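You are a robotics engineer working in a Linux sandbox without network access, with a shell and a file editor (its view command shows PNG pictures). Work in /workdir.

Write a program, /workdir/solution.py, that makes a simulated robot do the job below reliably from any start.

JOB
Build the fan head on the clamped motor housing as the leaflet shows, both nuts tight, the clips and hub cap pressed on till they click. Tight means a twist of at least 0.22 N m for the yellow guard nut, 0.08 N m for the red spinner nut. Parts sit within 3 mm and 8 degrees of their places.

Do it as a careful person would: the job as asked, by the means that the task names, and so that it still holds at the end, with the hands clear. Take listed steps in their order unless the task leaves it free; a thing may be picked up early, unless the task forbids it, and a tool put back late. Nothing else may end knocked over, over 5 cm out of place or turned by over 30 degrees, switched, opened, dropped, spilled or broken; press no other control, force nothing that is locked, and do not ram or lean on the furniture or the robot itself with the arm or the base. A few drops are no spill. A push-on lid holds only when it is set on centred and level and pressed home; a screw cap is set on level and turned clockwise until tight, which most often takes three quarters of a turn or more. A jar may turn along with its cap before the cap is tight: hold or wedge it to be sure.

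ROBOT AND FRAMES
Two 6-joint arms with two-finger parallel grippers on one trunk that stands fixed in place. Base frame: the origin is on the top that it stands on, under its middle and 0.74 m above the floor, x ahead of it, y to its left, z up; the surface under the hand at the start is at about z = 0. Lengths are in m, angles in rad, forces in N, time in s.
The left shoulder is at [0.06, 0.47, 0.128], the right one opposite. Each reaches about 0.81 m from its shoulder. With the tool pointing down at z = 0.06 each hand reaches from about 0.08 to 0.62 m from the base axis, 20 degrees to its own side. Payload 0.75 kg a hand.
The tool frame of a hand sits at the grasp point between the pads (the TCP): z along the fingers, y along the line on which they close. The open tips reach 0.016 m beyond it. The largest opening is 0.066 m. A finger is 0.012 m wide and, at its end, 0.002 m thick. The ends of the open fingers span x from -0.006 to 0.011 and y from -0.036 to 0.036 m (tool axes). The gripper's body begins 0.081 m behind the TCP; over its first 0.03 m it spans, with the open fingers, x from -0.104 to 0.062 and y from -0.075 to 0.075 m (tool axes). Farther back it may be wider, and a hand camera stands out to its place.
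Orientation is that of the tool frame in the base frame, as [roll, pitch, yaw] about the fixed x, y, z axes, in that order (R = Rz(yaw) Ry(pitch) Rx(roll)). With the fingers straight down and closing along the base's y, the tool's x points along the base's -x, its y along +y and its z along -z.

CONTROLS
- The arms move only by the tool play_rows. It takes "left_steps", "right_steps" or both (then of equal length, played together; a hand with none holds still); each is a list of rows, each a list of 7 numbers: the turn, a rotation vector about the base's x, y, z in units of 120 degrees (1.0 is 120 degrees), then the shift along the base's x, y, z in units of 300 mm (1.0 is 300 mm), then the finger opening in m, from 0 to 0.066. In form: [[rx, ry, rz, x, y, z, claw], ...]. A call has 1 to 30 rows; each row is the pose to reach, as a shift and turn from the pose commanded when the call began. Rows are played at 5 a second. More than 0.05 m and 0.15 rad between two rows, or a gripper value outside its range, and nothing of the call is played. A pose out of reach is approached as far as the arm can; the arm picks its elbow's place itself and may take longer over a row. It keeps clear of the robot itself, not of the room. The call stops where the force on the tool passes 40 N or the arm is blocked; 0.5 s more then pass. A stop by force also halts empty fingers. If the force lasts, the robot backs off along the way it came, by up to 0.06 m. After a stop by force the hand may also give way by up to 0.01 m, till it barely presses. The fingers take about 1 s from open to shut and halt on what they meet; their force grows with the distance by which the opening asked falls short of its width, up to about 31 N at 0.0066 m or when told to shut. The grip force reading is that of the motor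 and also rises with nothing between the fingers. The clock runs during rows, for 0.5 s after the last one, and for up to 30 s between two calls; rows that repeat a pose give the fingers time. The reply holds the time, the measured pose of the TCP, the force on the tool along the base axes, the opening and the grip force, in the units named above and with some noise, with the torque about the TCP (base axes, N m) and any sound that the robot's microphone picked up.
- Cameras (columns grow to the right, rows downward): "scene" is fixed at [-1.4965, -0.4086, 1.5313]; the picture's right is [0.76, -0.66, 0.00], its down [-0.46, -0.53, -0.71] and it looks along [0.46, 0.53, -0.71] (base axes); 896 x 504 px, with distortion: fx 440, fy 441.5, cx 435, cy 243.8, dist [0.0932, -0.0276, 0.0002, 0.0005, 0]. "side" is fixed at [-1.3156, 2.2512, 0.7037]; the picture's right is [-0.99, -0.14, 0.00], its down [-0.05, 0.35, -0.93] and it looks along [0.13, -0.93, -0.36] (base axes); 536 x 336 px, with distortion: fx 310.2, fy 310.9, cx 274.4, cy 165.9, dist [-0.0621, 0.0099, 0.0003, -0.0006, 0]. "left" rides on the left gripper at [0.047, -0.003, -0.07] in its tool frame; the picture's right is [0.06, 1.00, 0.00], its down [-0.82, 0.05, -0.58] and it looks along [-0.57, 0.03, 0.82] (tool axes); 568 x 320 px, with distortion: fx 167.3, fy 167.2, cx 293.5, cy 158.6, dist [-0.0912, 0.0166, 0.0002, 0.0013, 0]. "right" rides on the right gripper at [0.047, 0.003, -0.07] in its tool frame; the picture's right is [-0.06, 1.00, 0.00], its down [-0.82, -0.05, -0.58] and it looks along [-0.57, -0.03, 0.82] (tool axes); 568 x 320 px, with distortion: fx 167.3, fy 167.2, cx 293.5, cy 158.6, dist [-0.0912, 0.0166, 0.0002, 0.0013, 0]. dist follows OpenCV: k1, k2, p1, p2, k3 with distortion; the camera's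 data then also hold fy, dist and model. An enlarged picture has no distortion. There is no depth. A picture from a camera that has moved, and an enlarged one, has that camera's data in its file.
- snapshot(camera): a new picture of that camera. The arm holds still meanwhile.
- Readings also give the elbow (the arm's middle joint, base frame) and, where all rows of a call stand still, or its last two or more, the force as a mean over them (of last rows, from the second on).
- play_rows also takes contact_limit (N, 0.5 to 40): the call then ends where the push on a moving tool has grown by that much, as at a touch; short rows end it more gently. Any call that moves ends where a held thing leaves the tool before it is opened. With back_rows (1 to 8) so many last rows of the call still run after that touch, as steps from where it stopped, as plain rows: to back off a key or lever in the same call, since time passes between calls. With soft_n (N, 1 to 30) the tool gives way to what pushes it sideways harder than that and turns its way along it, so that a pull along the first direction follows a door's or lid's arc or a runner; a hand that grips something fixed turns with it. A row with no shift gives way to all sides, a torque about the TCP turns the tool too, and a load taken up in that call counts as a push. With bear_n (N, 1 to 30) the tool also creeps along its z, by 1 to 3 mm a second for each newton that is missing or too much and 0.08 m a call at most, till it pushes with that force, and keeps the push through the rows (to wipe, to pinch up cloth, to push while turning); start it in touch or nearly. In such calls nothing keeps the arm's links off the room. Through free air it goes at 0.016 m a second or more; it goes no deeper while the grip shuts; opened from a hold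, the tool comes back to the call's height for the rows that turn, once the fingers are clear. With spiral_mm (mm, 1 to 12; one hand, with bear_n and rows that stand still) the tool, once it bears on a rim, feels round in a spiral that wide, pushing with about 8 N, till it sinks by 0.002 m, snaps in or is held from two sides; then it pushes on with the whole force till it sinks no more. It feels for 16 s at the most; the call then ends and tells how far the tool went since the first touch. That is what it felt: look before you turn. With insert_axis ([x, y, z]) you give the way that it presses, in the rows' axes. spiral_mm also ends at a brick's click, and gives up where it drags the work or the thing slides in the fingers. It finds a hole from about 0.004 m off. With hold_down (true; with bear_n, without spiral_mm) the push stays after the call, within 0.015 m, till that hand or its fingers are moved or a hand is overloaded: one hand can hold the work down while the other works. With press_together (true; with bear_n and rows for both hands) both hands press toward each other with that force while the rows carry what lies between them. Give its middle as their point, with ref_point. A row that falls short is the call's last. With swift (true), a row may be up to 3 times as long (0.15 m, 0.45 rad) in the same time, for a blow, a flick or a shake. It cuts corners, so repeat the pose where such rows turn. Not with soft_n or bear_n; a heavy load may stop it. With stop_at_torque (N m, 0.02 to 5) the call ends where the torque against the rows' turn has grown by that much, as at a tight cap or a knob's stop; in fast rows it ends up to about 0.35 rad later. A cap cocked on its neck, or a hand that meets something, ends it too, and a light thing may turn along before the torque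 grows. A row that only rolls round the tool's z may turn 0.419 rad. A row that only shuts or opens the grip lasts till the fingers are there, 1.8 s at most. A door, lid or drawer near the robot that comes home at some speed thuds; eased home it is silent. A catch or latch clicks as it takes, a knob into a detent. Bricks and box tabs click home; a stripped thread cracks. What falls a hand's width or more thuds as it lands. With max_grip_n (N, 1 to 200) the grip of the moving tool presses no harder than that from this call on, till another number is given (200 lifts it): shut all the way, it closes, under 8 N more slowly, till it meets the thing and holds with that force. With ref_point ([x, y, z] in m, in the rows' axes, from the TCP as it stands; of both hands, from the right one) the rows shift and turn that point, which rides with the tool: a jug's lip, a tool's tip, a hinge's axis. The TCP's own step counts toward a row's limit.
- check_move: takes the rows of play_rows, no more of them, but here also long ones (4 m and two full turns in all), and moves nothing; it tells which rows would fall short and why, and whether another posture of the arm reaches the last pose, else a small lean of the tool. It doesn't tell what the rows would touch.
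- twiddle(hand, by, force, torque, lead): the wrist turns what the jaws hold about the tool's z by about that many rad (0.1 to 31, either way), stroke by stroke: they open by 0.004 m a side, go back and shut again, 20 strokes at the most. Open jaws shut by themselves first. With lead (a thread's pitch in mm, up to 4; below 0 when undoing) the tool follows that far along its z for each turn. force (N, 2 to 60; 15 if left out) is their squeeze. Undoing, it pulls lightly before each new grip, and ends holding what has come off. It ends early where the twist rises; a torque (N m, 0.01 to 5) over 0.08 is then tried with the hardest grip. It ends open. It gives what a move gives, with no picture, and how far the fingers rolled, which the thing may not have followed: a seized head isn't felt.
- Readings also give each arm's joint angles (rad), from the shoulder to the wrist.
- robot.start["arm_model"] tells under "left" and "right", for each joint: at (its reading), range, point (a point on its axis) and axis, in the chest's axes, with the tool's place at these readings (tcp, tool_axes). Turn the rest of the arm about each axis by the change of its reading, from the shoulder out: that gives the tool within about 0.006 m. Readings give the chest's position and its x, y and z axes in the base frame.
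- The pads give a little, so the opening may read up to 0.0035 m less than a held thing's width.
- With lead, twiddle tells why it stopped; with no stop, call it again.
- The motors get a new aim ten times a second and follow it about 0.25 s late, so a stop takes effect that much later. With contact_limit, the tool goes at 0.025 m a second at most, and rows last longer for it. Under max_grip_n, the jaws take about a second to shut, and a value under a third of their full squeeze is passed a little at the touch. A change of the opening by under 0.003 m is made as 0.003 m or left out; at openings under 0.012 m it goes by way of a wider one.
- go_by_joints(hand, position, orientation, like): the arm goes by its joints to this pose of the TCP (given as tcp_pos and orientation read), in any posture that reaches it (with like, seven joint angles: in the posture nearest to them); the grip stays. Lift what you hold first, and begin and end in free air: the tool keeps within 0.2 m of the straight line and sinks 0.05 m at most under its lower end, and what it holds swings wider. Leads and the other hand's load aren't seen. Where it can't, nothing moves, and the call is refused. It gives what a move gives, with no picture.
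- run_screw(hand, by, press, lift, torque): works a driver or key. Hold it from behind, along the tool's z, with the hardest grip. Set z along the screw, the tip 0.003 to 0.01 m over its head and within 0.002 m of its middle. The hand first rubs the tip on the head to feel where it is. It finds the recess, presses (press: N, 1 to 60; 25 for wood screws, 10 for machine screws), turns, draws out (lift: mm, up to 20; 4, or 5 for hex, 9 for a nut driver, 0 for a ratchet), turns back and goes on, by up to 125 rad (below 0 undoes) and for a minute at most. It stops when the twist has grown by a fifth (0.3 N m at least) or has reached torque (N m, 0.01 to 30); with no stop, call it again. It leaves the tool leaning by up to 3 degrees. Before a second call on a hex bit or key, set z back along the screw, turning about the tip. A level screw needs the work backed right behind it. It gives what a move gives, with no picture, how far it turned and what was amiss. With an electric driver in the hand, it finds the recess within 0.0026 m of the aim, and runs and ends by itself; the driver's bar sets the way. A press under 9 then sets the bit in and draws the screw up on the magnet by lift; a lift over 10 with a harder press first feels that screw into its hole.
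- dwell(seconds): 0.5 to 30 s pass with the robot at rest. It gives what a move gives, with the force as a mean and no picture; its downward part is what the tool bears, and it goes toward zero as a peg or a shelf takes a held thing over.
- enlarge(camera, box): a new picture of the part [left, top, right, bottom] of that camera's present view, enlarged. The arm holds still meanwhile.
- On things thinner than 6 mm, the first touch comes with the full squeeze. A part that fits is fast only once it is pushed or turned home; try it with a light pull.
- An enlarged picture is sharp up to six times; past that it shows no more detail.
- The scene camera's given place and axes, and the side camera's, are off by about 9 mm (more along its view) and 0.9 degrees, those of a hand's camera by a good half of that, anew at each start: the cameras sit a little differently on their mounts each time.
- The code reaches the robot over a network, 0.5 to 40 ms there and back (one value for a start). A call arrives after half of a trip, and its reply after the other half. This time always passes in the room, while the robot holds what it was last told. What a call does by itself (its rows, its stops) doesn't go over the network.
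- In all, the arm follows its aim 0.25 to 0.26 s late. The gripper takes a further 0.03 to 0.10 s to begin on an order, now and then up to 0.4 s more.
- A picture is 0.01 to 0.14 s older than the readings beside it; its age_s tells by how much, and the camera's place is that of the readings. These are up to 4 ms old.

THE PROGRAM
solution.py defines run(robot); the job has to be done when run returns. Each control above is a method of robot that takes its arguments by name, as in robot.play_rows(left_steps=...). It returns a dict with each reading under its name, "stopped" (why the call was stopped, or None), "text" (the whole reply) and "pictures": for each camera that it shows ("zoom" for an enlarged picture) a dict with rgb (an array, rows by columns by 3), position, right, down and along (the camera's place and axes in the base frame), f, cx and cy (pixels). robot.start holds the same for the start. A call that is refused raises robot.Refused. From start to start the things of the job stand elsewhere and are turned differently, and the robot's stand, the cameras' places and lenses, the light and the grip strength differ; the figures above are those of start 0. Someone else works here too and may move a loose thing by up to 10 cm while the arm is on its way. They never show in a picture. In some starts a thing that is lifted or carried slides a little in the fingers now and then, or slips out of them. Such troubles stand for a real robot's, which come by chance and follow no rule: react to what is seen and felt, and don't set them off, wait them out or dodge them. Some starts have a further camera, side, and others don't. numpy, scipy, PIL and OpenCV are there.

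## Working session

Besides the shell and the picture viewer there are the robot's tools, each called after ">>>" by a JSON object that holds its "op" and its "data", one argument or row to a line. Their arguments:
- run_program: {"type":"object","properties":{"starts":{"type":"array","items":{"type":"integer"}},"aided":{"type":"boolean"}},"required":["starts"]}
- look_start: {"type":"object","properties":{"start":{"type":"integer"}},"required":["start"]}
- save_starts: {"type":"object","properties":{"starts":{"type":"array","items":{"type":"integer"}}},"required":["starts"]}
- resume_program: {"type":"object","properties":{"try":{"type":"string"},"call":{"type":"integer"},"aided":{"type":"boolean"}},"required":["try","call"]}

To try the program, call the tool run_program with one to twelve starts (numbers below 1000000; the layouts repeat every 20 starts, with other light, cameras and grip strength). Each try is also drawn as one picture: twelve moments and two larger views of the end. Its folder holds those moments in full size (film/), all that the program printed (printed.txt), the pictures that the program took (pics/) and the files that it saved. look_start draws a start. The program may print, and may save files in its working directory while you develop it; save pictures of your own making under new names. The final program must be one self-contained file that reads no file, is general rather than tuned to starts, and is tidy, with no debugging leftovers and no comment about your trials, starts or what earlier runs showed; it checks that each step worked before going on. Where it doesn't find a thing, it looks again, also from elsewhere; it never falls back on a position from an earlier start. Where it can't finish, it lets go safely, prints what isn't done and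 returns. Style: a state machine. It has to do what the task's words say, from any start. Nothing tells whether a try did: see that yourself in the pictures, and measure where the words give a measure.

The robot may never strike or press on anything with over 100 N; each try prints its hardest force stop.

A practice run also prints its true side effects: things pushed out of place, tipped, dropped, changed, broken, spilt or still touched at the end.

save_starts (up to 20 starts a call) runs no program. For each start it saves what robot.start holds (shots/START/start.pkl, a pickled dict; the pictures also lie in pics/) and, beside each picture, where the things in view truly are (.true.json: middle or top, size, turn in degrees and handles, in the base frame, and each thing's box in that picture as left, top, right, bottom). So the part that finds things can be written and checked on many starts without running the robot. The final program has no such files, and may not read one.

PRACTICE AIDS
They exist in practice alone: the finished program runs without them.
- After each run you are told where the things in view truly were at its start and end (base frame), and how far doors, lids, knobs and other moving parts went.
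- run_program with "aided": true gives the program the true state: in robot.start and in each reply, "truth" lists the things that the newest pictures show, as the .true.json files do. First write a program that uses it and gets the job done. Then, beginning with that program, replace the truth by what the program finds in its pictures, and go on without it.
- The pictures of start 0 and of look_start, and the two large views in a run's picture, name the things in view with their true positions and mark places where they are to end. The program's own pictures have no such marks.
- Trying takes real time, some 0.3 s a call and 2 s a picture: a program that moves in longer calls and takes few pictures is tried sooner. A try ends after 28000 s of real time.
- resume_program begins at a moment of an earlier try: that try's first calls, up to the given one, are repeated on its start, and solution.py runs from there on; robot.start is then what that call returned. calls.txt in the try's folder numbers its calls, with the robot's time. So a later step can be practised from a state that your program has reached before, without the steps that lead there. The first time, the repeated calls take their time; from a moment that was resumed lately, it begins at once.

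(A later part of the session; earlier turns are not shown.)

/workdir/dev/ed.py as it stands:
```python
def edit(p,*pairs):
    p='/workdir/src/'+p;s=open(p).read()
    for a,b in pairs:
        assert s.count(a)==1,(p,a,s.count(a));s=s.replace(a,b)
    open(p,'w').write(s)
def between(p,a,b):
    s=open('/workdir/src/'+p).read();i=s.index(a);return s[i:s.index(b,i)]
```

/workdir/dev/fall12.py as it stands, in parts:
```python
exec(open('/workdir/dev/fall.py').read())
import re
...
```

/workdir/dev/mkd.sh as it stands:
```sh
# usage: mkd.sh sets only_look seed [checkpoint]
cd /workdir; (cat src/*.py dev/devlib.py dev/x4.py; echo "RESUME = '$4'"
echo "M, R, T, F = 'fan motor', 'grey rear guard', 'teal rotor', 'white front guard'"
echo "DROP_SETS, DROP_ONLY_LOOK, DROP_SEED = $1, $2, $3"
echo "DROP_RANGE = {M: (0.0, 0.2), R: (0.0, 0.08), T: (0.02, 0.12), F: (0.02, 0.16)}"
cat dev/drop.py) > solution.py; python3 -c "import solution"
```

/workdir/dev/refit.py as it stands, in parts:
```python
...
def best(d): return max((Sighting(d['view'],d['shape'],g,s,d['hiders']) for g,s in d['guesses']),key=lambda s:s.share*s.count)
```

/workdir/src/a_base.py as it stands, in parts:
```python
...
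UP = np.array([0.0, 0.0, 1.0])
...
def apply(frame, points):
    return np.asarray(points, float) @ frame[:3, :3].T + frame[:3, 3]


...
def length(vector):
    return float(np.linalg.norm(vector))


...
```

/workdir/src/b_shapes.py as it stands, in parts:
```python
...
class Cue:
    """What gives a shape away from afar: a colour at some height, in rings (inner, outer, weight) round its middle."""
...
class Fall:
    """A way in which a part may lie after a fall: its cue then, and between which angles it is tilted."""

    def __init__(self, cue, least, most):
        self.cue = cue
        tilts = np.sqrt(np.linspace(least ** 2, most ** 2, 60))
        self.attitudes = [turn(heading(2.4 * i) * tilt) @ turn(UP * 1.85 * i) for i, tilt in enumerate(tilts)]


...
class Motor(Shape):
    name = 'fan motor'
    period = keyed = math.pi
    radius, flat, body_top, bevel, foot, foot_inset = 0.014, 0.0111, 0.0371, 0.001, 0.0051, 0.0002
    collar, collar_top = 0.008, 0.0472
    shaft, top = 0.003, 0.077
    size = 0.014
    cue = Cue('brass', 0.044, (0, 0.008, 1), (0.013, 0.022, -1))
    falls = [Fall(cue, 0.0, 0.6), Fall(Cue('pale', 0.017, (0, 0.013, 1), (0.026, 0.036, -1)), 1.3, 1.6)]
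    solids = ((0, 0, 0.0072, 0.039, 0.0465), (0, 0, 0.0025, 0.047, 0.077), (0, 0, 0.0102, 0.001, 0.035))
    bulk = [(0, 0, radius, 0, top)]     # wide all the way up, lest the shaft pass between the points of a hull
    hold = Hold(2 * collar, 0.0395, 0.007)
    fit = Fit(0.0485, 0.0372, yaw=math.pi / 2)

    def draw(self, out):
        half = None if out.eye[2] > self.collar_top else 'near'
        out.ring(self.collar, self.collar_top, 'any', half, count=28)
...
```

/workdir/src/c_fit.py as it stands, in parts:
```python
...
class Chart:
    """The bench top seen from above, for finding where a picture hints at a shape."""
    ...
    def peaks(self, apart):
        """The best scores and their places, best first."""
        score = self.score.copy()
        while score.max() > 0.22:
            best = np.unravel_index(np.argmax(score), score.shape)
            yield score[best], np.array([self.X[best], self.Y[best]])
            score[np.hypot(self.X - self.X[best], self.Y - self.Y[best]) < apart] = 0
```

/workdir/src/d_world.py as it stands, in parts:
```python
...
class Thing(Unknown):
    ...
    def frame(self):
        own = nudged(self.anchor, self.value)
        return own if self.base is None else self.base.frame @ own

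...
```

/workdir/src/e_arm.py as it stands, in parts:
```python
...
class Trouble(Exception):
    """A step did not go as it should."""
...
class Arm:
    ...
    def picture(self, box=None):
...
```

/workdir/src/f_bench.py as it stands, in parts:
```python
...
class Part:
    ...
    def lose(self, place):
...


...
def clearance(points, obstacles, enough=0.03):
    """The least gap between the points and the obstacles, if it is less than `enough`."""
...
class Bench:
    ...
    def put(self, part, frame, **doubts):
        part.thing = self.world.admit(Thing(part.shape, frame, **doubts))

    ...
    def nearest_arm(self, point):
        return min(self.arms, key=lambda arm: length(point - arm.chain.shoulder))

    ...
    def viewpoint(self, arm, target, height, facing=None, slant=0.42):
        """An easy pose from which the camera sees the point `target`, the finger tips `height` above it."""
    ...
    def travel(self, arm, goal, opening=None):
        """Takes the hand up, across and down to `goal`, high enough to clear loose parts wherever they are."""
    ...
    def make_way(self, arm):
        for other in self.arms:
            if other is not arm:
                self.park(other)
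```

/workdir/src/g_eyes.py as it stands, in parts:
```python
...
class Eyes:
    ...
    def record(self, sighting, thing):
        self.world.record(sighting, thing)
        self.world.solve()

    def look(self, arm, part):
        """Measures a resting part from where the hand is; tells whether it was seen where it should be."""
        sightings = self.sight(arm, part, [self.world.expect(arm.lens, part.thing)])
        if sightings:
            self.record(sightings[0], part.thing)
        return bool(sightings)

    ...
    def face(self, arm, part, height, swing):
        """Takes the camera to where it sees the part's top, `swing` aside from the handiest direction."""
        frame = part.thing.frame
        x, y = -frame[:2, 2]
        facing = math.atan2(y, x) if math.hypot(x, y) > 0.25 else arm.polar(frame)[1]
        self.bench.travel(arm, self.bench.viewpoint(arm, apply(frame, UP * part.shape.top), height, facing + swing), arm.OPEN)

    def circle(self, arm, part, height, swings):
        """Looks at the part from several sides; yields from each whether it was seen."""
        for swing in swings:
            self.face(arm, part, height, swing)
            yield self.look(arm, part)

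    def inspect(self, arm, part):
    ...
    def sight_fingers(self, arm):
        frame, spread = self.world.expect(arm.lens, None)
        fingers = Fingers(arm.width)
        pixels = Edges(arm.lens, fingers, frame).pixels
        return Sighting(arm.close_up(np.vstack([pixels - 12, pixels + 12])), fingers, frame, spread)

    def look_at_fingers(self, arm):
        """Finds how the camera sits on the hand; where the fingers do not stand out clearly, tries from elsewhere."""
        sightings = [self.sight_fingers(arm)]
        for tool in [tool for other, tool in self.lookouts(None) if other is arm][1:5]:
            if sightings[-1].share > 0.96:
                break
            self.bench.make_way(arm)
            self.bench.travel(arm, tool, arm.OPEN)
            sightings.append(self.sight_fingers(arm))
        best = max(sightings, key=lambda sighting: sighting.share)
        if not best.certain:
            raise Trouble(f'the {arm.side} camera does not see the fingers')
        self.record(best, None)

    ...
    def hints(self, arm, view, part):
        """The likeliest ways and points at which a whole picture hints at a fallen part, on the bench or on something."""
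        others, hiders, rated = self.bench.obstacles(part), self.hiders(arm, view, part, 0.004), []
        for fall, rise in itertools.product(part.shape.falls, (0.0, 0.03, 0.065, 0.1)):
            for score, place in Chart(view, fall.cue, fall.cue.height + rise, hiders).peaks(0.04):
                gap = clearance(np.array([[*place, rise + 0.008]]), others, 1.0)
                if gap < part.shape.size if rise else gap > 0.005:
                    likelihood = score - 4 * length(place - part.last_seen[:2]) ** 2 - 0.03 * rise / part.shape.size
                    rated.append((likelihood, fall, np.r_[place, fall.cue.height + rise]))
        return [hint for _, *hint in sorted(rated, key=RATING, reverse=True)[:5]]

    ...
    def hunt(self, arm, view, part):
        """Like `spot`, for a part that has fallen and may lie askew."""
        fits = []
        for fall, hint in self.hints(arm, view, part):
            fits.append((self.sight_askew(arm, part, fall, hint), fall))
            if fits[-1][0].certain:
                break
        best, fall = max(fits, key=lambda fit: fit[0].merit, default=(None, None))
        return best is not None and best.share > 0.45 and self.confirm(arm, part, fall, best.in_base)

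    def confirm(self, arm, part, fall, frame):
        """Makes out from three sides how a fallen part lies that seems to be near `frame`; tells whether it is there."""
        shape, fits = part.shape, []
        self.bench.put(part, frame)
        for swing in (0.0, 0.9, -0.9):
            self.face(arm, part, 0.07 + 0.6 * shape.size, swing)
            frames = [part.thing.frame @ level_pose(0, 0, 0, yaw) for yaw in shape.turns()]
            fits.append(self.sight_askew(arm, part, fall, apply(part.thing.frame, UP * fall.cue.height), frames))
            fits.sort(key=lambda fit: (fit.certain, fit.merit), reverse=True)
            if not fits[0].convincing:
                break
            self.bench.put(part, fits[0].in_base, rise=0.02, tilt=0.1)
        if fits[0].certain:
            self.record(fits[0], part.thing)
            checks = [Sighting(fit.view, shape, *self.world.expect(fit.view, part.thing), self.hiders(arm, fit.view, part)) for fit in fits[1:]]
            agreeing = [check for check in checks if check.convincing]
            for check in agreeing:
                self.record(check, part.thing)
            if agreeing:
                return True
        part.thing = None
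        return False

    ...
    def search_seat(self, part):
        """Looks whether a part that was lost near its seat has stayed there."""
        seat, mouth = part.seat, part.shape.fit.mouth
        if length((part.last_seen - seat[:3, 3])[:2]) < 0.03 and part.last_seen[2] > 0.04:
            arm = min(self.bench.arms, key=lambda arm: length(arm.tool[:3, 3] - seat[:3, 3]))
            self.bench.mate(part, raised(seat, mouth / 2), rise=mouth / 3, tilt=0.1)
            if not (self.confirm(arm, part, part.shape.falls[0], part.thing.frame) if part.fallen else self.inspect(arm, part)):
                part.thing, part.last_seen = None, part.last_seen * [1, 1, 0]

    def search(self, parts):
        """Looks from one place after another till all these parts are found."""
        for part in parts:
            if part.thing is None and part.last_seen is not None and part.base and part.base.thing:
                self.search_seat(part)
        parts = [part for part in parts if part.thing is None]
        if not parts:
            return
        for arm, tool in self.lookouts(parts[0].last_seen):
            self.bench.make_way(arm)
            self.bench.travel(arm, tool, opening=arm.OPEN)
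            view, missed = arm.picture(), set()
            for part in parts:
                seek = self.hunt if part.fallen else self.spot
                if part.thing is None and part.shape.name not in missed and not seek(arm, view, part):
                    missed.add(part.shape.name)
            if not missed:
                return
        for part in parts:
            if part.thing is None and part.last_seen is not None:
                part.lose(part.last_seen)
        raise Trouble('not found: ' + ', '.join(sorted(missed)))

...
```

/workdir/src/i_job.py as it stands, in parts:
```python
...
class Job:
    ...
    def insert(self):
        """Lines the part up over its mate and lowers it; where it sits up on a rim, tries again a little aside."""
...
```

View /tmp/g.jpg

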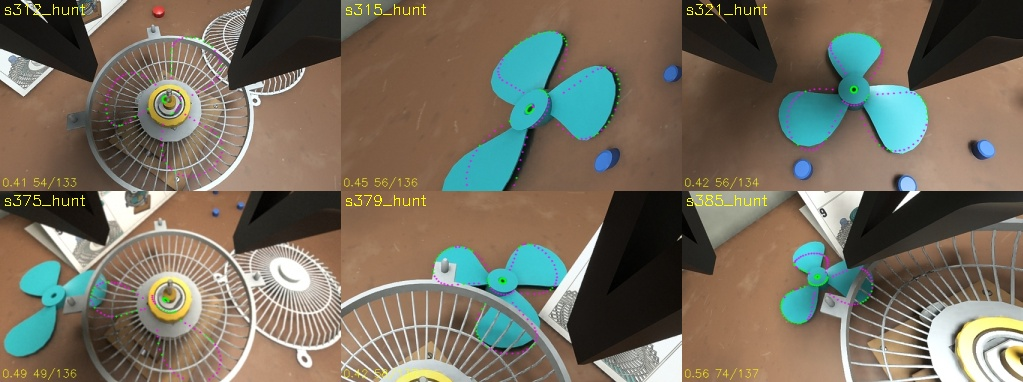

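```bash
cd /workdir && cat src/f_bench.py src/e_arm.py
```

```text
# ---------------------------------------------------------------- the bench: what is on it, and ways across it

class Part:
    """One thing on the bench; `thing` is where it rests, and None while it is held or not found."""

    def __init__(self, shape, step=0, base=None, bearing=0.0):
        self.shape, self.step, self.base, self.thing = shape, step, base, None
        self.place = shape.fit and level_pose(0, 0, 0, bearing) @ level_pose(shape.fit.out, 0, shape.fit.z, shape.fit.yaw)
        self.mounted, self.fastened = base is None, False
        self.last_seen, self.fallen = None, False
        self.mishaps = []       # poses of a tool in which taking or mounting it went wrong

    @property
    def seat(self):
        """Where it is to end."""
        frame = self.thing.frame if self.mounted else self.base.seat @ self.place
        return level_pose(*frame[:3, 3], yaw_of(frame))

    def sits(self, height):
        """Whether it is on its mate, less than `height` above its seat."""
        offset = self.thing.position - self.seat[:3, 3]
        return length(offset[:2]) < 4 * self.shape.fit.play and -0.003 < offset[2] < height

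    @property
    def lodged(self):
        return self.sits(self.shape.fit.mouth)

    def lose(self, place):
        """Notes that it has gone astray near this place, and may lie askew."""
        self.thing, self.last_seen, self.fallen = None, place, bool(self.shape.falls)


class Held:
    """A part in a hand, kept in the camera's axes."""

    def __init__(self, part, arm):
        self.part, self.shape, self.calibration = part, part.shape, arm.calibration
        self.in_camera = inverse(arm.lens.camera) @ part.thing.frame

    @property
    def in_tool(self):
        return self.calibration.mount @ self.in_camera

    def fills(self, width):
        """Whether the part may be what keeps the fingers this far apart."""
        return -0.003 < width - self.shape.hold.width < 0.003

    def hull(self):
        return apply(self.in_tool, [(x + ring * math.cos(angle), y + ring * math.sin(angle), low)
                                    for x, y, radius, low, _ in self.shape.bulk for ring in np.arange(radius, 0, -0.02)
                                    for angle in np.linspace(0, 2 * math.pi, 3 + int(ring / 0.004), endpoint=False)])


class Obstacle:
    def __init__(self, shape, frame):
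        self.shape, self.position, self.back = shape, frame[:3, 3].tolist(), inverse(frame)
        tilt = length(frame[:2, 2])
        self.span, self.top = 1.3 * shape.size + tilt * shape.top, frame[2, 3] + shape.top + tilt * shape.size


def clearance(points, obstacles, enough=0.03):
    """The least gap between the points and the obstacles, if it is less than `enough`."""
    gap, columns = enough, np.ascontiguousarray(points.T)
    low, high = columns.min(1).tolist(), columns.max(1).tolist()
    for obstacle in obstacles:
        (x, y, _), span, top = obstacle.position, obstacle.span + gap, obstacle.top + gap
        if low[0] - span < x < high[0] + span and low[1] - span < y < high[1] + span and low[2] < top:
            near = (columns[2] < top) & ((columns[0] - x) ** 2 + (columns[1] - y) ** 2 < span ** 2)
            if near.any():
                gap = min(gap, obstacle.shape.distance(apply(obstacle.back, points[near])).min())
    return gap


def headroom(points, obstacles):
    """The least gap that the points leave to the obstacles as they go straight up."""
    return clearance((points + np.arange(0.015, 0.13, 0.015)[:, None, None] * UP).reshape(-1, 3), obstacles)


class Bench:
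    ROOM = 0.02     # kept between a travelling hand and everything else

    def __init__(self, robot, parts):
        self.world = World()
        self.arms = [Arm(robot, side, self.world) for side in ('left', 'right')]
        self.parts = parts

    def put(self, part, frame, **doubts):
        part.thing = self.world.admit(Thing(part.shape, frame, **doubts))

    def mate(self, part, frame, rise=0.0025, tilt=0.02):
        """Notes that the part sits on its base, about at `frame`."""
        base, spin = part.base.thing, 0.015 if part.shape.keyed else 0.04
        self.put(part, inverse(base.frame) @ frame, base=base, shift=part.shape.fit.play, rise=rise, tilt=tilt, spin=spin)

    def loosen(self, part):
        """Allows for the part to have been nudged."""
        thing = part.thing
        self.put(part, nudged(thing.anchor, thing.value), base=thing.base, shift=0.003, spin=0.05, rise=thing.sigma[2], tilt=thing.sigma[3])

    @staticmethod
    def forget(part):
        if part.thing:
            part.last_seen, part.thing = part.thing.position, None

    def obstacles(self, *but):
        known = [part for part in self.parts if part.thing and part not in but]
        return [Obstacle(Stand(), np.eye(4))] + [Obstacle(part.shape, part.thing.frame) for part in known]

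    def nearest_arm(self, point):
        return min(self.arms, key=lambda arm: length(point - arm.chain.shoulder))

    @staticmethod
    def hull(arm, opening=0.0):
        points = Fingers(max(opening, arm.width)).hull()
        return points if arm.held is None else np.vstack([points, arm.held.hull()])

    def viewpoint(self, arm, target, height, facing=None, slant=0.42):
        """An easy pose from which the camera sees the point `target`, the finger tips `height` above it."""
        bearing = arm.polar(pose(target))[1]
        obstacles, hull = self.obstacles(), self.hull(arm)
        options = []
        for extra in (0, 0.03, 0.06, 0.1):
            for swing in np.arange(-2.4, 2.5, 0.4):
                back = heading(bearing + swing) * (math.tan(slant) * (0.086 + height + extra) - 0.047)
                upright = tool_pose(target - back + UP * (height + extra + Fingers.tip), bearing + swing)
                tool = arm.eased(upright)
                gap = clearance(apply(tool, hull), obstacles)
                wish = 0 if facing is None else 3 * wrap(bearing + swing - facing) ** 2
                lean = length(step_between(upright, tool)[3:])
                options.append((arm.strain(tool) + wish + 30 * extra + 20 * lean ** 2 + 1000 * max(0, self.ROOM - gap), tool))
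        return min(options, key=RATING)[1]

    def travel(self, arm, goal, opening=None):
        """Takes the hand up, across and down to `goal`, high enough to clear loose parts wherever they are."""
        start, obstacles, hull = arm.tool, self.obstacles(), self.hull(arm, opening or 0.0)
        loose = [part for part in self.parts if not (part.mounted and part.thing) and not (arm.held and arm.held.part is part)]
        clutter = max([0.02] + [min(part.shape.top, 0.09) for part in loose])
        best = (-math.inf, None)
        for height in np.arange(min(start[2, 3], goal[2, 3]), 0.36, 0.02):
            first, last = (raised(tool, max(0, height - tool[2, 3])) for tool in (start, goal))
            for bends, across in enumerate(arm.crossings(first, last)):
                gaps = [min(points[:, 2].min() - clutter, clearance(points, obstacles))
                        for points in (apply(tool, hull) for tool in across)]
                merit = min(min(gaps), self.ROOM) - 0.0004 * bends
                if merit > best[0] and all(arm.stretch(tool)[0] < arm.REACH + 0.002 for tool in across):
                    best = (merit, first, across, last)
                if min(gaps) >= self.ROOM or min(gaps[0], gaps[-1]) == min(gaps):
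                    break
            if best[0] > self.ROOM - 0.001:
                break
        if best[0] < 0.004:
            raise Trouble(f'the {arm.side} arm has no free way')
        _, first, across, last = best
        up = [arm.eased(tool) for tool in arm.sweep(start, first, 0.02)[:-1]]
        down = [arm.eased(tool) for tool in arm.sweep(last, goal, 0.02)[:-1]] + [goal] if last[2, 3] > goal[2, 3] else []
        if not arm.follow(up + across[not first[2, 3] > start[2, 3]:] + down, opening=opening):
            raise Trouble(f'the {arm.side} arm was stopped on its way')

    def park(self, arm):
        place = arm.chain.shoulder * [1, 0.9, 0] + [0.26, 0, 0.21]
        if length(arm.tool[:3, 3] - place) > 0.03:
            self.travel(arm, tool_pose(place, 0.0))

    def make_way(self, arm):
        for other in self.arms:
            if other is not arm:
                self.park(other)

# ---------------------------------------------------------------- moving an arm

class Trouble(Exception):
    """A step did not go as it should."""


def tool_pose(position, facing, lean=0.0):
    """The fingers point down, or lean out by `lean` the way that the camera is facing."""
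    return pose(position, pointing_down(facing) @ turn([0, -lean, 0]))


def raised(frame, height):
    return pose(UP * height) @ frame


def withdrawn(tool, distance):
    return tool @ pose(-UP * distance)


class Arm:
    """One arm: moves the true tool to true poses in spite of soft, sticking joints."""
    OPEN = 0.066
    UPPER, FORE, HAND, CROOK = 0.306, 0.300, 0.200, 0.197     # links, and the upper arm's bend (rad)
    REACH = 0.596           # shoulder to wrist
    BEHIND = 0.025          # how far the upper arm may swing out beyond its foot
    BEND = (0.35, 2.2)      # of the wrist, least and most
    STIFFNESS = np.array([43.0, 265.0, 227.0, 10.0, 37.0, 10.0]) * 0.8      # N m per rad
    AIM_NOISE = np.diag([0.0007] * 3 + [0.002] * 3) ** 2

    def __init__(self, robot, side, world):
        self.robot, self.side = robot, side
        self.calibration = world.admit(Calibration(robot.start, side))
        self.chain = self.calibration.chain
        self.lens = View(robot.start['pictures'][side], self.calibration)
        self.lens.rgb, self.heard = None, ''
        self.note(robot.start)
        self.aimed, self.opening, self.held = self.angles, self.OPEN, None
        # Two sags and six frictions, learnt on the way together with the error of the commanded pose.
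        self.give = np.array([0.052, 0.017, 0.0018, 0.032, 0.009, 0.003, 0.0038, 0.0022])
        self.doubt = np.diag(np.r_[[0.003] * 3, [0.006] * 3, 0.12 * self.give[:2], 0.25 * self.give[2:]]) ** 2
        self.commanded = self.chain.forward(self.command(self.angles))[0]

    def note(self, reply):
        rough = np.array(reply[self.side + '_joint angles'])[JOINTS]
        exact = self.chain.solve(tool_reading(reply, self.side), rough)
        self.angles = rough if exact is None or np.abs(exact - rough).max() > 0.01 else exact
        self.width = reply[self.side + '_grip_width']
        self.wrench = np.r_[reply[self.side + '_contact_force'], reply[self.side + '_wrist_torque']]
        self.heard += str(reply.get('heard') or '')
        self.lens.angles, self.lens.opening = self.angles, self.width

    @property
    def tool(self):
        return self.calibration.tool(self.angles)

    # ------------------------------------------------------------ postures

    def polar(self, tool):
        """A tool pose as distance, bearing and height from the shoulder, roll and tilt."""
        x, y = tool[:2, 3] - self.chain.shoulder[:2]
        bearing = math.atan2(y, x)
        axes = turn(-UP * bearing) @ tool[:3, :3]
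        tilt = np.cross(-UP, axes[:, 2])
        tilt *= math.asin(min(1.0, length(tilt))) / max(length(tilt), 1e-9)
        roll = yaw_of(turn(-tilt) @ axes @ pointing_down(0).T)
        return np.array([math.hypot(x, y), bearing, tool[2, 3], roll, tilt[0], tilt[1]])

    def from_polar(self, values):
        distance, bearing, height, roll = values[:4]
        position = self.chain.shoulder * [1, 1, 0] + heading(bearing) * distance + UP * height
        return pose(position, turn(UP * bearing) @ turn([values[4], values[5], 0]) @ pointing_down(roll))

    def stretch(self, tool):
        """How far the wrist is from the shoulder, how far the upper arm swings out behind it, and the forearm in the tool's axes."""
        wrist = tool[:3, 3] - self.HAND * tool[:3, 2] - self.chain.shoulder
        reach = length(wrist)
        cosine = (self.UPPER ** 2 + reach ** 2 - self.FORE ** 2) / (2 * self.UPPER * reach)
        rise = math.asin(wrist[2] / reach) + math.acos(min(1.0, cosine))
        outward = wrist * [1, 1, 0] / length(wrist[:2])
        forearm = wrist - self.UPPER * (outward * math.cos(rise) + UP * math.sin(rise))
        behind = self.UPPER * math.cos(rise + self.CROOK) * outward[1] * np.sign(self.chain.shoulder[1])
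        return reach, behind, forearm @ tool[:3, :3] / length(forearm)

    def strain(self, tool):
        """How awkward a pose is; infinite if the arm cannot take it."""
        reach, behind, forearm = self.stretch(tool)
        if not 0.19 < reach < self.REACH or behind > self.BEHIND + 0.02 or not self.BEND[0] < math.acos(forearm[2]) < self.BEND[1]:
            return math.inf
        roll = self.polar(tool)[3]
        last_joint = roll + wrap(math.atan2(-forearm[1], -forearm[0]) - roll)
        if abs(roll) > 2.75 or abs(last_joint) > 2.9:
            return math.inf
        return (max(0, reach - 0.56) / 0.03) ** 2 + (max(0, 0.3 - reach) / 0.1) ** 2 + (max(0, behind) / 0.03) ** 2 + 0.08 * roll ** 2

    def eased(self, tool):
        """The pose, leant as little as brings it within reach and keeps the upper arm in."""
        values = self.polar(tool)
        for _ in range(70):
            reach, behind, _ = self.stretch(tool)
            if reach < self.REACH and behind < self.BEHIND:
                break
            values[5] += -0.01 if reach > 0.5 else 0.01
            tool = self.from_polar(values)
        return tool

    def sweep(self, first, second, stride=0.035):
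        """Poses from `first` (left out) to `second`, swept round the shoulder."""
        start, change = self.polar(first), self.polar(second) - self.polar(first)
        way = max(length(change[:3] * [1, start[0], 1]), 0.25 * (abs(change[1] + change[3]) + length(change[4:])))
        count = max(1, math.ceil(way / stride))
        return [self.from_polar(start + change * i / count) for i in range(1, count + 1)]

    def crossings(self, first, last):
        """Ways from one pose to another: the plain sweep, then with the hand drawn in for the swing."""
        ends = [self.polar(first), self.polar(last)]
        nearer = min(ends[0][0], ends[1][0])
        for radius in (None, nearer, max(nearer - 0.08, 0.22)):
            corners = [first, *(self.from_polar(np.r_[radius, end[1:]]) for end in ends if radius), last]
            yield [self.eased(tool) for tool in [first] + [tool for leg in zip(corners, corners[1:]) for tool in self.sweep(*leg)]]

    # ------------------------------------------------------------ commands

    def slack(self, angles):
        """What `give` is multiplied by to tell each joint's sag and friction in this posture."""
        points = self.chain.forward(angles)[2][:, :2]
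        lever = length(points[4] - points[1])
        sag, friction = np.zeros((2, 6, 8))
        sag[1, 0], sag[2, 1] = lever, length(points[4] - points[2])
        friction[:, 2:] = np.diag([1, lever + 0.156, 1, 1, 1, 1])
        return sag, friction

    def command(self, angles, ways=np.zeros(6)):
        """The command that leaves the joints at `angles` when they come there in the given directions."""
        sag, friction = self.slack(angles)
        return angles - sag @ self.give + ways * (friction @ self.give)

    def play(self, commands, opening, **options):
        """Plays commanded joint angles as rows; tells whether the robot played them to the end."""
        poses, last = [], self.commanded
        for command in commands:
            tool = self.chain.forward(command)[0]
            shift, spin = tool[:3, 3] - last[:3, 3], turn_vector(tool[:3, :3] @ last[:3, :3].T)
            parts = max(1, math.ceil(max(length(shift) / 0.048, length(spin) / 0.145)))
            poses += [pose(last[:3, 3] + shift * i / parts, turn(spin * i / parts) @ last[:3, :3]) for i in range(1, parts + 1)]
            last = tool
        while poses:
            count = min(len(poses), 20 if 30 < len(poses) < 40 else 30)
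            batch, poses, origin = poses[:count], poses[count:], self.commanded
            rows = [[*(turn_vector(tool[:3, :3] @ origin[:3, :3].T) / (2 * math.pi / 3)),
                     *((tool[:3, 3] - origin[:3, 3]) / 0.3), opening] for tool in batch]
            reply = self.robot.play_rows(**{self.side + '_steps': np.array(rows).tolist()}, **options)
            self.note(reply)
            self.commanded, self.opening = batch[-1], opening
            if reply['stopped'] or any('out of reach' in key for key in reply):
                self.lose_command()
                return False
        return True

    def lose_command(self):
        """The robot has changed its aim by itself, so that the arm stays where it is."""
        self.commanded = self.chain.forward(self.command(self.angles))[0]
        self.doubt[:6, :6] += np.diag([0.005] * 3 + [0.02] * 3) ** 2

    def track(self, path, opening=None, free=True, start=None):
        """Takes the joints through `path`, each led by its friction, and leaves them at ease."""
        path = np.array([self.angles if start is None else start, *path])
        self.aimed = path[-1]
        ways = np.clip(np.diff(path, axis=0) * (len(path) - 1) / 0.0008, -1, 1)
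        commands = [self.command(angles, way) for angles, way in zip(path[:-1], [ways[0], *ways])]
        commands += [self.command(path[-1] + left * (path[-2] - path[-1]), ways[-1]) for left in (0.4, 0.1, 0, 0)]
        done = self.play(commands + [self.command(path[-1])], self.opening if opening is None else opening)
        if done and free:
            self.learn(path, ways[-1])
        return done

    def learn(self, path, ways):
        """Refines sag, friction and the commanded pose from how far the joints ended off their aim."""
        tool, jacobian, _ = self.chain.forward(path[-1])
        sag, friction = self.slack(path[-1])
        back = np.linalg.inv(jacobian)
        slopes = np.hstack([back[:, :3], back[:, 3:] @ tool[:3, :3], sag - ways[:, None] * friction])
        stuck = (np.abs(ways) < 1) | (np.abs(path[-1] - path[max(0, len(path) - 4)]) < 0.003)
        noise = back @ self.AIM_NOISE @ back.T + np.diag(0.0004 + stuck * 2 * (friction @ self.give)) ** 2
        travel = min(np.abs(path[-1] - path[0]).max(), 1.0)
        self.doubt[:6, :6] += np.diag([0.0001 + 0.0005 * travel] * 3 + [0.0002 + 0.0015 * travel] * 3) ** 2
        misses = self.angles - path[-1]
        weights = np.linalg.inv(slopes @ self.doubt @ slopes.T + noise)
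        gain = self.doubt @ slopes.T @ weights / max(1.0, misses @ weights @ misses / 40)
        step = gain @ misses
        self.doubt -= gain @ slopes @ self.doubt
        self.commanded = pose(self.commanded[:3, 3] + step[:3], self.commanded[:3, :3] @ turn(step[3:6]))
        self.give = np.maximum(self.give + step[6:], 0.0005)

    def follow(self, tools, **options):
        path = [self.angles]
        for tool in tools:
            angles = self.calibration.angles_for(tool, path[-1])
            if angles is None:
                raise Trouble(f'the {self.side} arm cannot reach a place on its way')
            path.append(np.clip(angles, *(self.chain.limits + [0.04, -0.04]).T))
        return self.track(path[1:], **options)

    def glide(self, tool, stride=0.01, **options):
        return self.follow(self.sweep(self.tool, tool, stride), **options)

    def trim(self, goal, point, within=0.0003):
        """With the wrist alone, brings a point that rides with the tool right above its place at `goal`."""
        for _ in range(5):
            tool = self.tool
            miss = np.r_[(apply(goal, point) - apply(tool, point))[:2], turn_vector(goal[:3, :3] @ tool[:3, :3].T)[2]]
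            if length(miss * [1, 1, 0.1]) < within:
                break
            jacobian = self.chain.forward(self.angles + self.calibration.value[:6])[1][:, 3:]
            slopes = np.vstack([(jacobian[:3] - cross_matrix(tool[:3, :3] @ point) @ jacobian[3:])[:2], jacobian[5]])
            start = np.r_[self.aimed[:3], self.angles[3:]]
            self.track([start + np.r_[0, 0, 0, np.clip(np.linalg.solve(slopes, miss), -0.03, 0.03)]], start=start)

    def settle(self, goal, point, within):
        """Brings the tool to `goal` with the whole arm and then with the wrist; tells whether it is close to it."""
        for leeway in (0.0018, 0.0022, 0.0028, 0.0035):
            if length(goal[:3, 3] - self.tool[:3, 3]) > leeway:
                self.glide(goal, 0.005)
            if abs(goal[2, 3] - self.tool[2, 3]) < leeway:
                self.trim(goal, point, within)
                if abs(goal[2, 3] - self.tool[2, 3]) < leeway + 0.0005:
                    return True
        return False

    def feel_down(self, goal, careful=0.0):
        """Lowers the tool to `goal` or till it sinks no more, in shorter steps while it is more than `careful` above it."""
        gap = self.tool[2, 3] - goal[2, 3]
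        while gap > 0.001:
            self.glide(raised(goal, max(gap - (0.0055 if gap > careful else 0.009), -0.003)), 0.004, free=False)
            before, gap = gap, self.tool[2, 3] - goal[2, 3]
            if gap > before - 0.001:
                break

    def push(self, force):
        """Bears down with about this force, the elbow holding back by its friction; 0 leaves the arm at ease."""
        bend = self.chain.forward(self.angles)[1][2] * -force / self.STIFFNESS
        return self.play([self.command(self.angles + bend, np.sign(bend) * [0, 0, -1.4, 0, 0, 0])] * 2, self.opening)

    def press(self, forces, floor):
        """Bears down harder and harder till something clicks, or the tool skids or is down at `floor`; tells whether it clicked."""
        start = self.tool
        for force in forces:
            skids = length((self.tool - start)[:2, 3]) > 0.004
            if 'snap' in self.heard or skids or self.tool[2, 3] < floor or not self.push(force):
                break
        self.push(0)
        return 'snap' in self.heard

    def roll(self, angle, drop=0.0, **options):
        """Turns the last joint to `angle` while the shoulder lets the hand sink by `drop`."""
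        change = np.array([0, -drop / self.chain.forward(self.angles)[1][2, 1], 0, 0, 0, angle - self.angles[5]])
        count = max(1, math.ceil(abs(change[5]) / 0.14))
        ways = np.sign(change) * [0, 0.7, 0, 0, 0, 1]
        return self.play([self.command(self.angles + change * i / count, ways) for i in range(1, count + 1)], self.opening, **options)

    def wind(self, angle):
        """Winds the last joint's command on by a small angle; tells the twist that resists."""
        self.play([self.chain.solve(self.commanded, self.angles) + np.eye(6)[5] * angle] * 2, self.opening)
        return self.wrench[5]

    def set_fingers(self, opening):
        reply = self.robot.play_rows(**{self.side + '_steps': [[0.0] * 6 + [opening]] * 3})
        self.opening = opening
        self.note(reply)

    # ------------------------------------------------------------ pictures

    def picture(self, box=None):
        if box is None:
            reply = self.robot.snapshot(camera=self.side)
        else:
            reply = self.robot.enlarge(camera=self.side, box=[float(edge) for edge in box])
        picture = reply['pictures'][self.side if box is None else 'zoom']
        self.heard += str(reply.get('heard') or '')
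        exact = self.chain.solve(camera_pose(picture) @ inverse(self.calibration.drawn_mount), self.angles)
        return View(picture, self.calibration, self.angles if exact is None else exact, self.width)

    def close_up(self, pixels, zoom=6.0):
        """A picture, enlarged by `zoom` at most, that takes in the given pixels."""
        size = np.array([self.lens.width, self.lens.height], float)
        low, high = np.clip(pixels.min(0), 0, size), np.clip(pixels.max(0), 0, size)
        span = size * np.clip((1.08 * (high - low) / size).max(), 1 / np.clip(zoom, 1, 6), 1)
        corner = np.clip((low + high - span) / 2, 0, size - span)
        return self.picture(np.r_[corner, corner + span])
```

```bash
cd /workdir && cat src/a_base.py; cat dev/ed.py
```

```text
import functools
import itertools
import math
import operator

import cv2
import numpy as np

UP = np.array([0.0, 0.0, 1.0])
JOINTS = [0, 1, 3, 4, 5, 6]
EDGE_NOISE = 0.8    # px
RATING = operator.itemgetter(0)
MERIT = operator.attrgetter('merit')


# ---------------------------------------------------------------- poses

def turn(vector):
    return cv2.Rodrigues(np.asarray(vector, float))[0]


def turn_vector(matrix):
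    return cv2.Rodrigues(np.ascontiguousarray(matrix))[0].ravel()


def pose(position=(0, 0, 0), rotation=None):
    result = np.eye(4)
    result[:3, 3] = position
    if rotation is not None:
        result[:3, :3] = rotation
    return result


def level_pose(x, y, z, yaw=0.0):
    return pose((x, y, z), turn(UP * yaw))


def inverse(frame):
    back = frame[:3, :3].T
    return pose(-back @ frame[:3, 3], back)


def apply(frame, points):
    return np.asarray(points, float) @ frame[:3, :3].T + frame[:3, 3]


def nudged(frame, step):
    """The frame after a step (shift, turn) given in its own axes."""
    return frame @ pose(step[:3], turn(step[3:]))


def step_between(first, second):
    relative = inverse(first) @ second
    return np.r_[relative[:3, 3], turn_vector(relative[:3, :3])]


def cross_matrix(v):
    return np.array([[0, -v[2], v[1]], [v[2], 0, -v[0]], [-v[1], v[0], 0]])


def carry_step(frame):
    """Matrix that restates a small step, given in a frame's own axes, in its parent's axes."""
    result = np.zeros((6, 6))
    result[:3, :3] = result[3:, 3:] = frame[:3, :3]
    result[:3, 3:] = cross_matrix(frame[:3, 3]) @ frame[:3, :3]
    return result


def yaw_of(frame):
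    return math.atan2(frame[1, 0], frame[0, 0])


def wrap(angle, period=2 * math.pi):
    return (angle + period / 2) % period - period / 2


def heading(angle):
    return np.array([math.cos(angle), math.sin(angle), 0.0])


def length(vector):
    return float(np.linalg.norm(vector))


def box_distance(*beyond):
    """Distance from a box, given by how far points lie beyond its faces along each axis."""
    return np.sqrt(sum(np.maximum(axis, 0) ** 2 for axis in beyond)) + np.minimum(functools.reduce(np.maximum, beyond), 0)


def pointing_down(yaw):
    """Tool axes with the fingers straight down and the camera looking towards `yaw`."""
    return turn(UP * yaw) @ np.diag([-1.0, 1.0, -1.0])


def camera_pose(picture):
    axes = np.array([picture['right'], picture['down'], picture['along']]).T
    return pose(picture['position'], turn(turn_vector(axes)))


def tool_reading(reply, side):
    roll, pitch, yaw = reply[side + '_orientation']
    axes = turn([0, 0, yaw]) @ turn([0, pitch, 0]) @ turn([roll, 0, 0])
    return pose(reply[side + '_tcp_pos'], axes)


class Chain:
    """Kinematics of one arm."""

    def __init__(self, start, side):
        model = start['arm_model'][side]
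        chest = np.array(start['chest position'])
        self.at = np.array(model['at'])[JOINTS]
        self.limits = np.array(model['range'])[JOINTS]
        self.points = np.array(model['point'])[JOINTS] + chest
        axes = np.array(model['axis'])[JOINTS]
        self.axes = axes / np.linalg.norm(axes, axis=1)[:, None]
        self.tool = pose(np.array(model['tcp']) + chest, turn(turn_vector(np.array(model['tool_axes']).T)))
        self.shoulder = self.points[1]

    def forward(self, angles):
        """Tool pose, its Jacobian (base axes, about the TCP) and the joints' places."""
        rotation, shift = np.eye(3), np.zeros(3)
        axes, points = np.empty((6, 3)), np.empty((6, 3))
        for i in range(6):
            axes[i] = rotation @ self.axes[i]
            points[i] = rotation @ self.points[i] + shift
            rotation = rotation @ turn(self.axes[i] * (angles[i] - self.at[i]))
            shift = points[i] - rotation @ self.points[i]
        tool = pose(shift, rotation) @ self.tool
        arms = tool[:3, 3] - points
        sweeps = axes[:, [1, 2, 0]] * arms[:, [2, 0, 1]] - axes[:, [2, 0, 1]] * arms[:, [1, 2, 0]]
        return tool, np.vstack([sweeps.T, axes.T]), points

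    def solve(self, tool, angles):
        """Joint angles near `angles` that give the tool pose, or None."""
        angles = np.array(angles, float)
        for _ in range(40):
            now, jacobian, _ = self.forward(angles)
            miss = np.r_[tool[:3, 3] - now[:3, 3], turn_vector(tool[:3, :3] @ now[:3, :3].T)]
            if np.abs(miss).max() < 2e-5:
                return angles
            step = np.linalg.solve(jacobian.T @ jacobian + 1e-6 * np.eye(6), jacobian.T @ miss)
            angles += step * min(1.0, 0.4 / np.abs(step).max())
        return None


class View:
    """One picture of a hand camera, with the motor angles at which it was taken."""

    def __init__(self, picture, calibration=None, angles=None, opening=None):
        self.rgb = np.asarray(picture['rgb'], np.float32)
        self.height, self.width = self.rgb.shape[:2]
        self.focal = np.array([picture['f'], picture.get('fy', picture['f'])])
        self.centre = np.array([picture['cx'], picture['cy']])
        self.dist = picture.get('dist')
        self.calibration, self.angles, self.opening = calibration, angles, opening
        self.maps = {}

    @property
    def camera(self):
        return self.calibration.tool(self.angles) @ self.calibration.mount

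    def project(self, points):
        """Pixels of points given in the camera's axes."""
        flat = points[..., :2] / np.maximum(points[..., 2:], 1e-3)
        if self.dist is not None:
            k1, k2, p1, p2, _ = self.dist
            a, b = flat[..., 0], flat[..., 1]
            r2 = a * a + b * b
            gain = 1 + k1 * r2 + k2 * r2 * r2
            flat = np.stack([a * gain + 2 * p1 * a * b + p2 * (r2 + 2 * a * a),
                             b * gain + p1 * (r2 + 2 * b * b) + 2 * p2 * a * b], -1)
        return flat * self.focal + self.centre

    def rays(self, pixels):
        """Directions, in the camera's axes, of the given pixels."""
        pixels = np.asarray(pixels, float)
        flat = (pixels - self.centre) / self.focal
        ones = np.ones(flat.shape[:-1] + (1,))
        for _ in range(0 if self.dist is None else 12):
            flat = flat + (pixels - self.project(np.concatenate([flat, ones], -1))) / self.focal
        return np.concatenate([flat, ones], -1)

    def inside(self, pixels, margin=0.0):
        u, v = pixels[..., 0], pixels[..., 1]
        return (u >= margin) & (v >= margin) & (u <= self.width - 1 - margin) & (v <= self.height - 1 - margin)

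    def sample(self, pixels, image=None):
        pixels = np.clip(pixels, -1e4, 1e4).astype(np.float32)
        return cv2.remap(self.rgb if image is None else image, pixels[..., 0], pixels[..., 1],
                         cv2.INTER_LINEAR, borderMode=cv2.BORDER_REPLICATE)

    def smoothed(self, kind, blur=1.0):
        if kind not in self.maps:
            self.maps[kind] = colour_map(cv2.GaussianBlur(self.rgb, (0, 0), 0.7), kind).astype(np.float32)
        return cv2.GaussianBlur(self.maps[kind], (0, 0), 0.6 * blur)
def edit(p,*pairs):
    p='/workdir/src/'+p;s=open(p).read()
    for a,b in pairs:
        assert s.count(a)==1,(p,a,s.count(a));s=s.replace(a,b)
    open(p,'w').write(s)
def between(p,a,b):
    s=open('/workdir/src/'+p).read();i=s.index(a);return s[i:s.index(b,i)]
```

```bash
cd /workdir && python3 - <<'E'
import sys; sys.path.insert(0,'/workdir/dev')
from ed import *
edit('e_arm.py',
('''    """A step did not go as it should."""
''','''    """A step did not go as it should."""


class NoWay(Trouble):
    """An arm cannot get where it is to go, and has not moved."""
'''),
("raise Trouble(f'the {self.side} arm cannot reach a place on its way')","raise NoWay(f'the {self.side} arm cannot reach a place on its way')"))
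edit('f_bench.py',("raise Trouble(f'the {arm.side} arm has no free way')","raise NoWay(f'the {arm.side} arm has no free way')"),
('''    def park(self, arm):
''','''    def visit(self, arm, viewpoint):
        """Takes the open hand to a pose that others can stand in for; tells whether it could get there."""
        self.make_way(arm)
        try:
            self.travel(arm, viewpoint, arm.OPEN)
        except NoWay:
            return False
        return True

    def park(self, arm):
'''))
edit('b_shapes.py',
('''    """A way in which a part may lie after a fall: its cue then, and between which angles it is tilted."""

    def __init__(self, cue, least, most):
        self.cue = cue
''','''    """A way in which a part may lie after a fall: its cue then, between which angles it is tilted, and how high up."""

    def __init__(self, cue, least, most, rises=(0.0, 0.03, 0.065, 0.1)):
        self.cue, self.rises = cue, rises
'''),
("falls = [Fall(cue, 0.0, 0.6), Fall(Cue('pale', 0.017, (0, 0.013, 1), (0.026, 0.036, -1)), 1.3, 1.6)]",
 "falls = [Fall(cue, 0.0, 0.6, [0.0]), Fall(Cue('pale', 0.017, (0, 0.013, 1), (0.026, 0.036, -1)), 1.3, 1.6, [0.0])]"))
edit('g_eyes.py',
('''        """Takes the camera to where it sees the part's top, `swing` aside from the handiest direction."""''',
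 '''        """Takes the camera to where it sees the part's top, `swing` aside from the handiest direction, if it can."""'''),
('''        self.bench.travel(arm, self.bench.viewpoint(arm, apply(frame, UP * part.shape.top), height, facing + swing), arm.OPEN)
''','''        return self.bench.visit(arm, self.bench.viewpoint(arm, apply(frame, UP * part.shape.top), height, facing + swing))
'''),
('''            self.face(arm, part, height, swing)
            yield self.look(arm, part)
''','''            yield self.face(arm, part, height, swing) and self.look(arm, part)
'''),
('''            self.bench.make_way(arm)
            self.bench.travel(arm, tool, arm.OPEN)
            sightings.append(self.sight_fingers(arm))
''','''            if self.bench.visit(arm, tool):
                sightings.append(self.sight_fingers(arm))
'''),
('''        for fall, rise in itertools.product(part.shape.falls, (0.0, 0.03, 0.065, 0.1)):
            for score, place in Chart(view, fall.cue, fall.cue.height + rise, hiders).peaks(0.04):
                gap = clearance(np.array([[*place, rise + 0.008]]), others, 1.0)
                if gap < part.shape.size if rise else gap > 0.005:
                    likelihood = score - 4 * length(place - part.last_seen[:2]) ** 2 - 0.03 * rise / part.shape.size
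                    rated.append((likelihood, fall, np.r_[place, fall.cue.height + rise]))
''','''        for fall, rise in [(fall, rise) for fall in part.shape.falls for rise in fall.rises]:
            for score, place in Chart(view, fall.cue, fall.cue.height + rise, hiders).peaks(0.04):
                point = np.r_[place, fall.cue.height + rise]
                gap = clearance(point[None], others, 1.0)
                if gap < part.shape.size if rise else gap > 0.004:
                    rated.append((score - 4 * length(place - part.last_seen[:2]) ** 2 - 0.03 * rise / part.shape.size, fall, point))
'''),
("self.confirm(arm, part, fall, best.in_base)","self.confirm(part, fall, best.in_base)"),
(between('g_eyes.py',"    def confirm(","            frames = [part.thing.frame @"),
'''    def confirm(self, part, fall, frame):
        """Makes out from three sides how a fallen part lies that seems to be near `frame`; tells whether it is there."""
        arm, shape, fits = self.bench.nearest_arm(frame[:3, 3]), part.shape, []
        self.bench.put(part, frame)
        for swing in (0.0, 0.9, -0.9):
            if not self.face(arm, part, 0.07 + 0.6 * shape.size, swing):
                continue
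'''),
("        if fits[0].certain:\n            self.record(fits[0]","        if fits and fits[0].certain:\n            self.record(fits[0]"),
("self.confirm(arm, part, part.shape.falls[0], part.thing.frame)","self.confirm(part, part.shape.falls[0], part.thing.frame)"),
('''            self.bench.make_way(arm)
            self.bench.travel(arm, tool, opening=arm.OPEN)
            view, missed = arm.picture(), set()
''','''            if not self.bench.visit(arm, tool):
                continue
            view, missed = arm.picture(), set()
'''),
('''        for part in parts:
            if part.thing is None and part.last_seen is not None:
                part.lose(part.last_seen)
        raise Trouble('not found: ' + ', '.join(sorted(missed)))
''','''        missing = [part for part in parts if part.thing is None]
        for part in missing:
            if part.last_seen is not None:
                part.lose(part.last_seen)
        raise Trouble('not found: ' + ', '.join(part.shape.name for part in missing))
'''))
E
grep -n "confirm\|sight_askew\|face\b" dev/devlib.py dev/x4.py | head; cat dev/x4.py
```

```text
def _force(a): return np.array(ROBOT.last[a.side + '_contact_force'])
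STATE = ['']
def _wrap_arm(name, show):
    f = getattr(Arm, name)
    def g(a, *args, **k):
        r = f(a, *args, **k); show(a, r, *args, **k); return r
    setattr(Arm, name, g)
def _h(): return 'h %.1f' % (JOB.height * 1e3) if JOB.move and JOB.arm.held and STATE[0] in ('insert', 'set_down', 'press', 'screw') else ''
_wrap_arm('glide', lambda a, r, goal, *x, **k: log('  glide', _h(), 'miss', (a.tool[:3, 3] - goal[:3, 3]) * 1e3, step_between(goal, a.tool)[3:] * 1e3, 'F', _force(a), 'w %.1f' % (a.width * 1e3)))
_wrap_arm('trim', lambda a, r, goal, point, *x, **k: log('  trim', _h(), 'miss', (apply(a.tool, point) - apply(goal, point)) * 1e3, step_between(goal, a.tool)[3:] * 1e3, 'F', _force(a)))
_wrap_arm('push', lambda a, r, f, *x: log('  push', f, _h(), 'F', _force(a), 'at', a.tool[:3, 3] * 1e3, a.heard[-8:], 'w %.1f' % (a.width * 1e3)))
_wrap_arm('roll', lambda a, r, *x, **k: log('  roll', r, _h(), 'q %.2f' % a.angles[5], 'T', a.wrench[5], 'F', _force(a), 'w %.1f' % (a.width * 1e3)))
_wrap_arm('wind', lambda a, r, *x, **k: log('  wind', 'q %.3f' % a.angles[5], 'T', a.wrench[5]))
_wrap_arm('set_fingers', lambda a, r, o: log('  fingers %.1f' % (a.width * 1e3)))
def _wrap_state(name):
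    f = getattr(Job, name)
    def g(j):
        STATE[0] = name
        if name in ('choose', 'insert', 'screw', 'press'): checkpoint(j, '%03d_%s' % (ROBOT.n, name))
        log('STATE', name, j.move and j.part.shape.name if name != 'choose' else '')
        try: r = f(j)
        except Trouble as e: log('TROUBLE', name, e); raise
        if name == "choose" and r in (j.approach, j.measure):
            m = j.move; log('MOVE', m.part.shape.name, m.arm.side, 'effort %.1f' % m.effort, 'from', m.part.thing.position * 1e3, 'to', 'seat' if m.station.seat else m.station.frame[:2, 3] * 1e3, 'lean %.2f' % math.asin(m.grip[2, 0]), '' if m.source else 'TAMP')
        if name in ('grasp', 'lift', 'carry') and j.arm.held: t = j.arm.held.in_tool; log('  held', t[:3, 3] * 1e3, t[:3, 2] * 1e3)
        if name == 'verify' and j.move.station.seat: log('HOME', j.part.shape.name, (j.part.thing.position - (j.part.base.seat @ j.part.place)[:3, 3]) * 1e3, j.part.thing.frame[:2, 2] * 1e3)
        return r
    g.__name__ = name; setattr(Job, name, g)
for _n in 'survey choose measure approach grasp lift carry set_down insert press tamp screw release verify recover finish'.split(): _wrap_state(_n)
def main(robot):
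    global JOB
    if RESUME:
        JOB = restore(RESUME); [a.__dict__.setdefault('aimed', a.angles) for a in JOB.bench.arms]; name = RESUME[:-4].split('_')[-1]; JOB.survey = getattr(JOB, name); JOB.run()
    else:
        JOB = Job(robot); JOB.run()
```

```bash
cd /workdir && sh dev/mkd.sh "[[M,F]]" False 2
```

```text
(no output)
```

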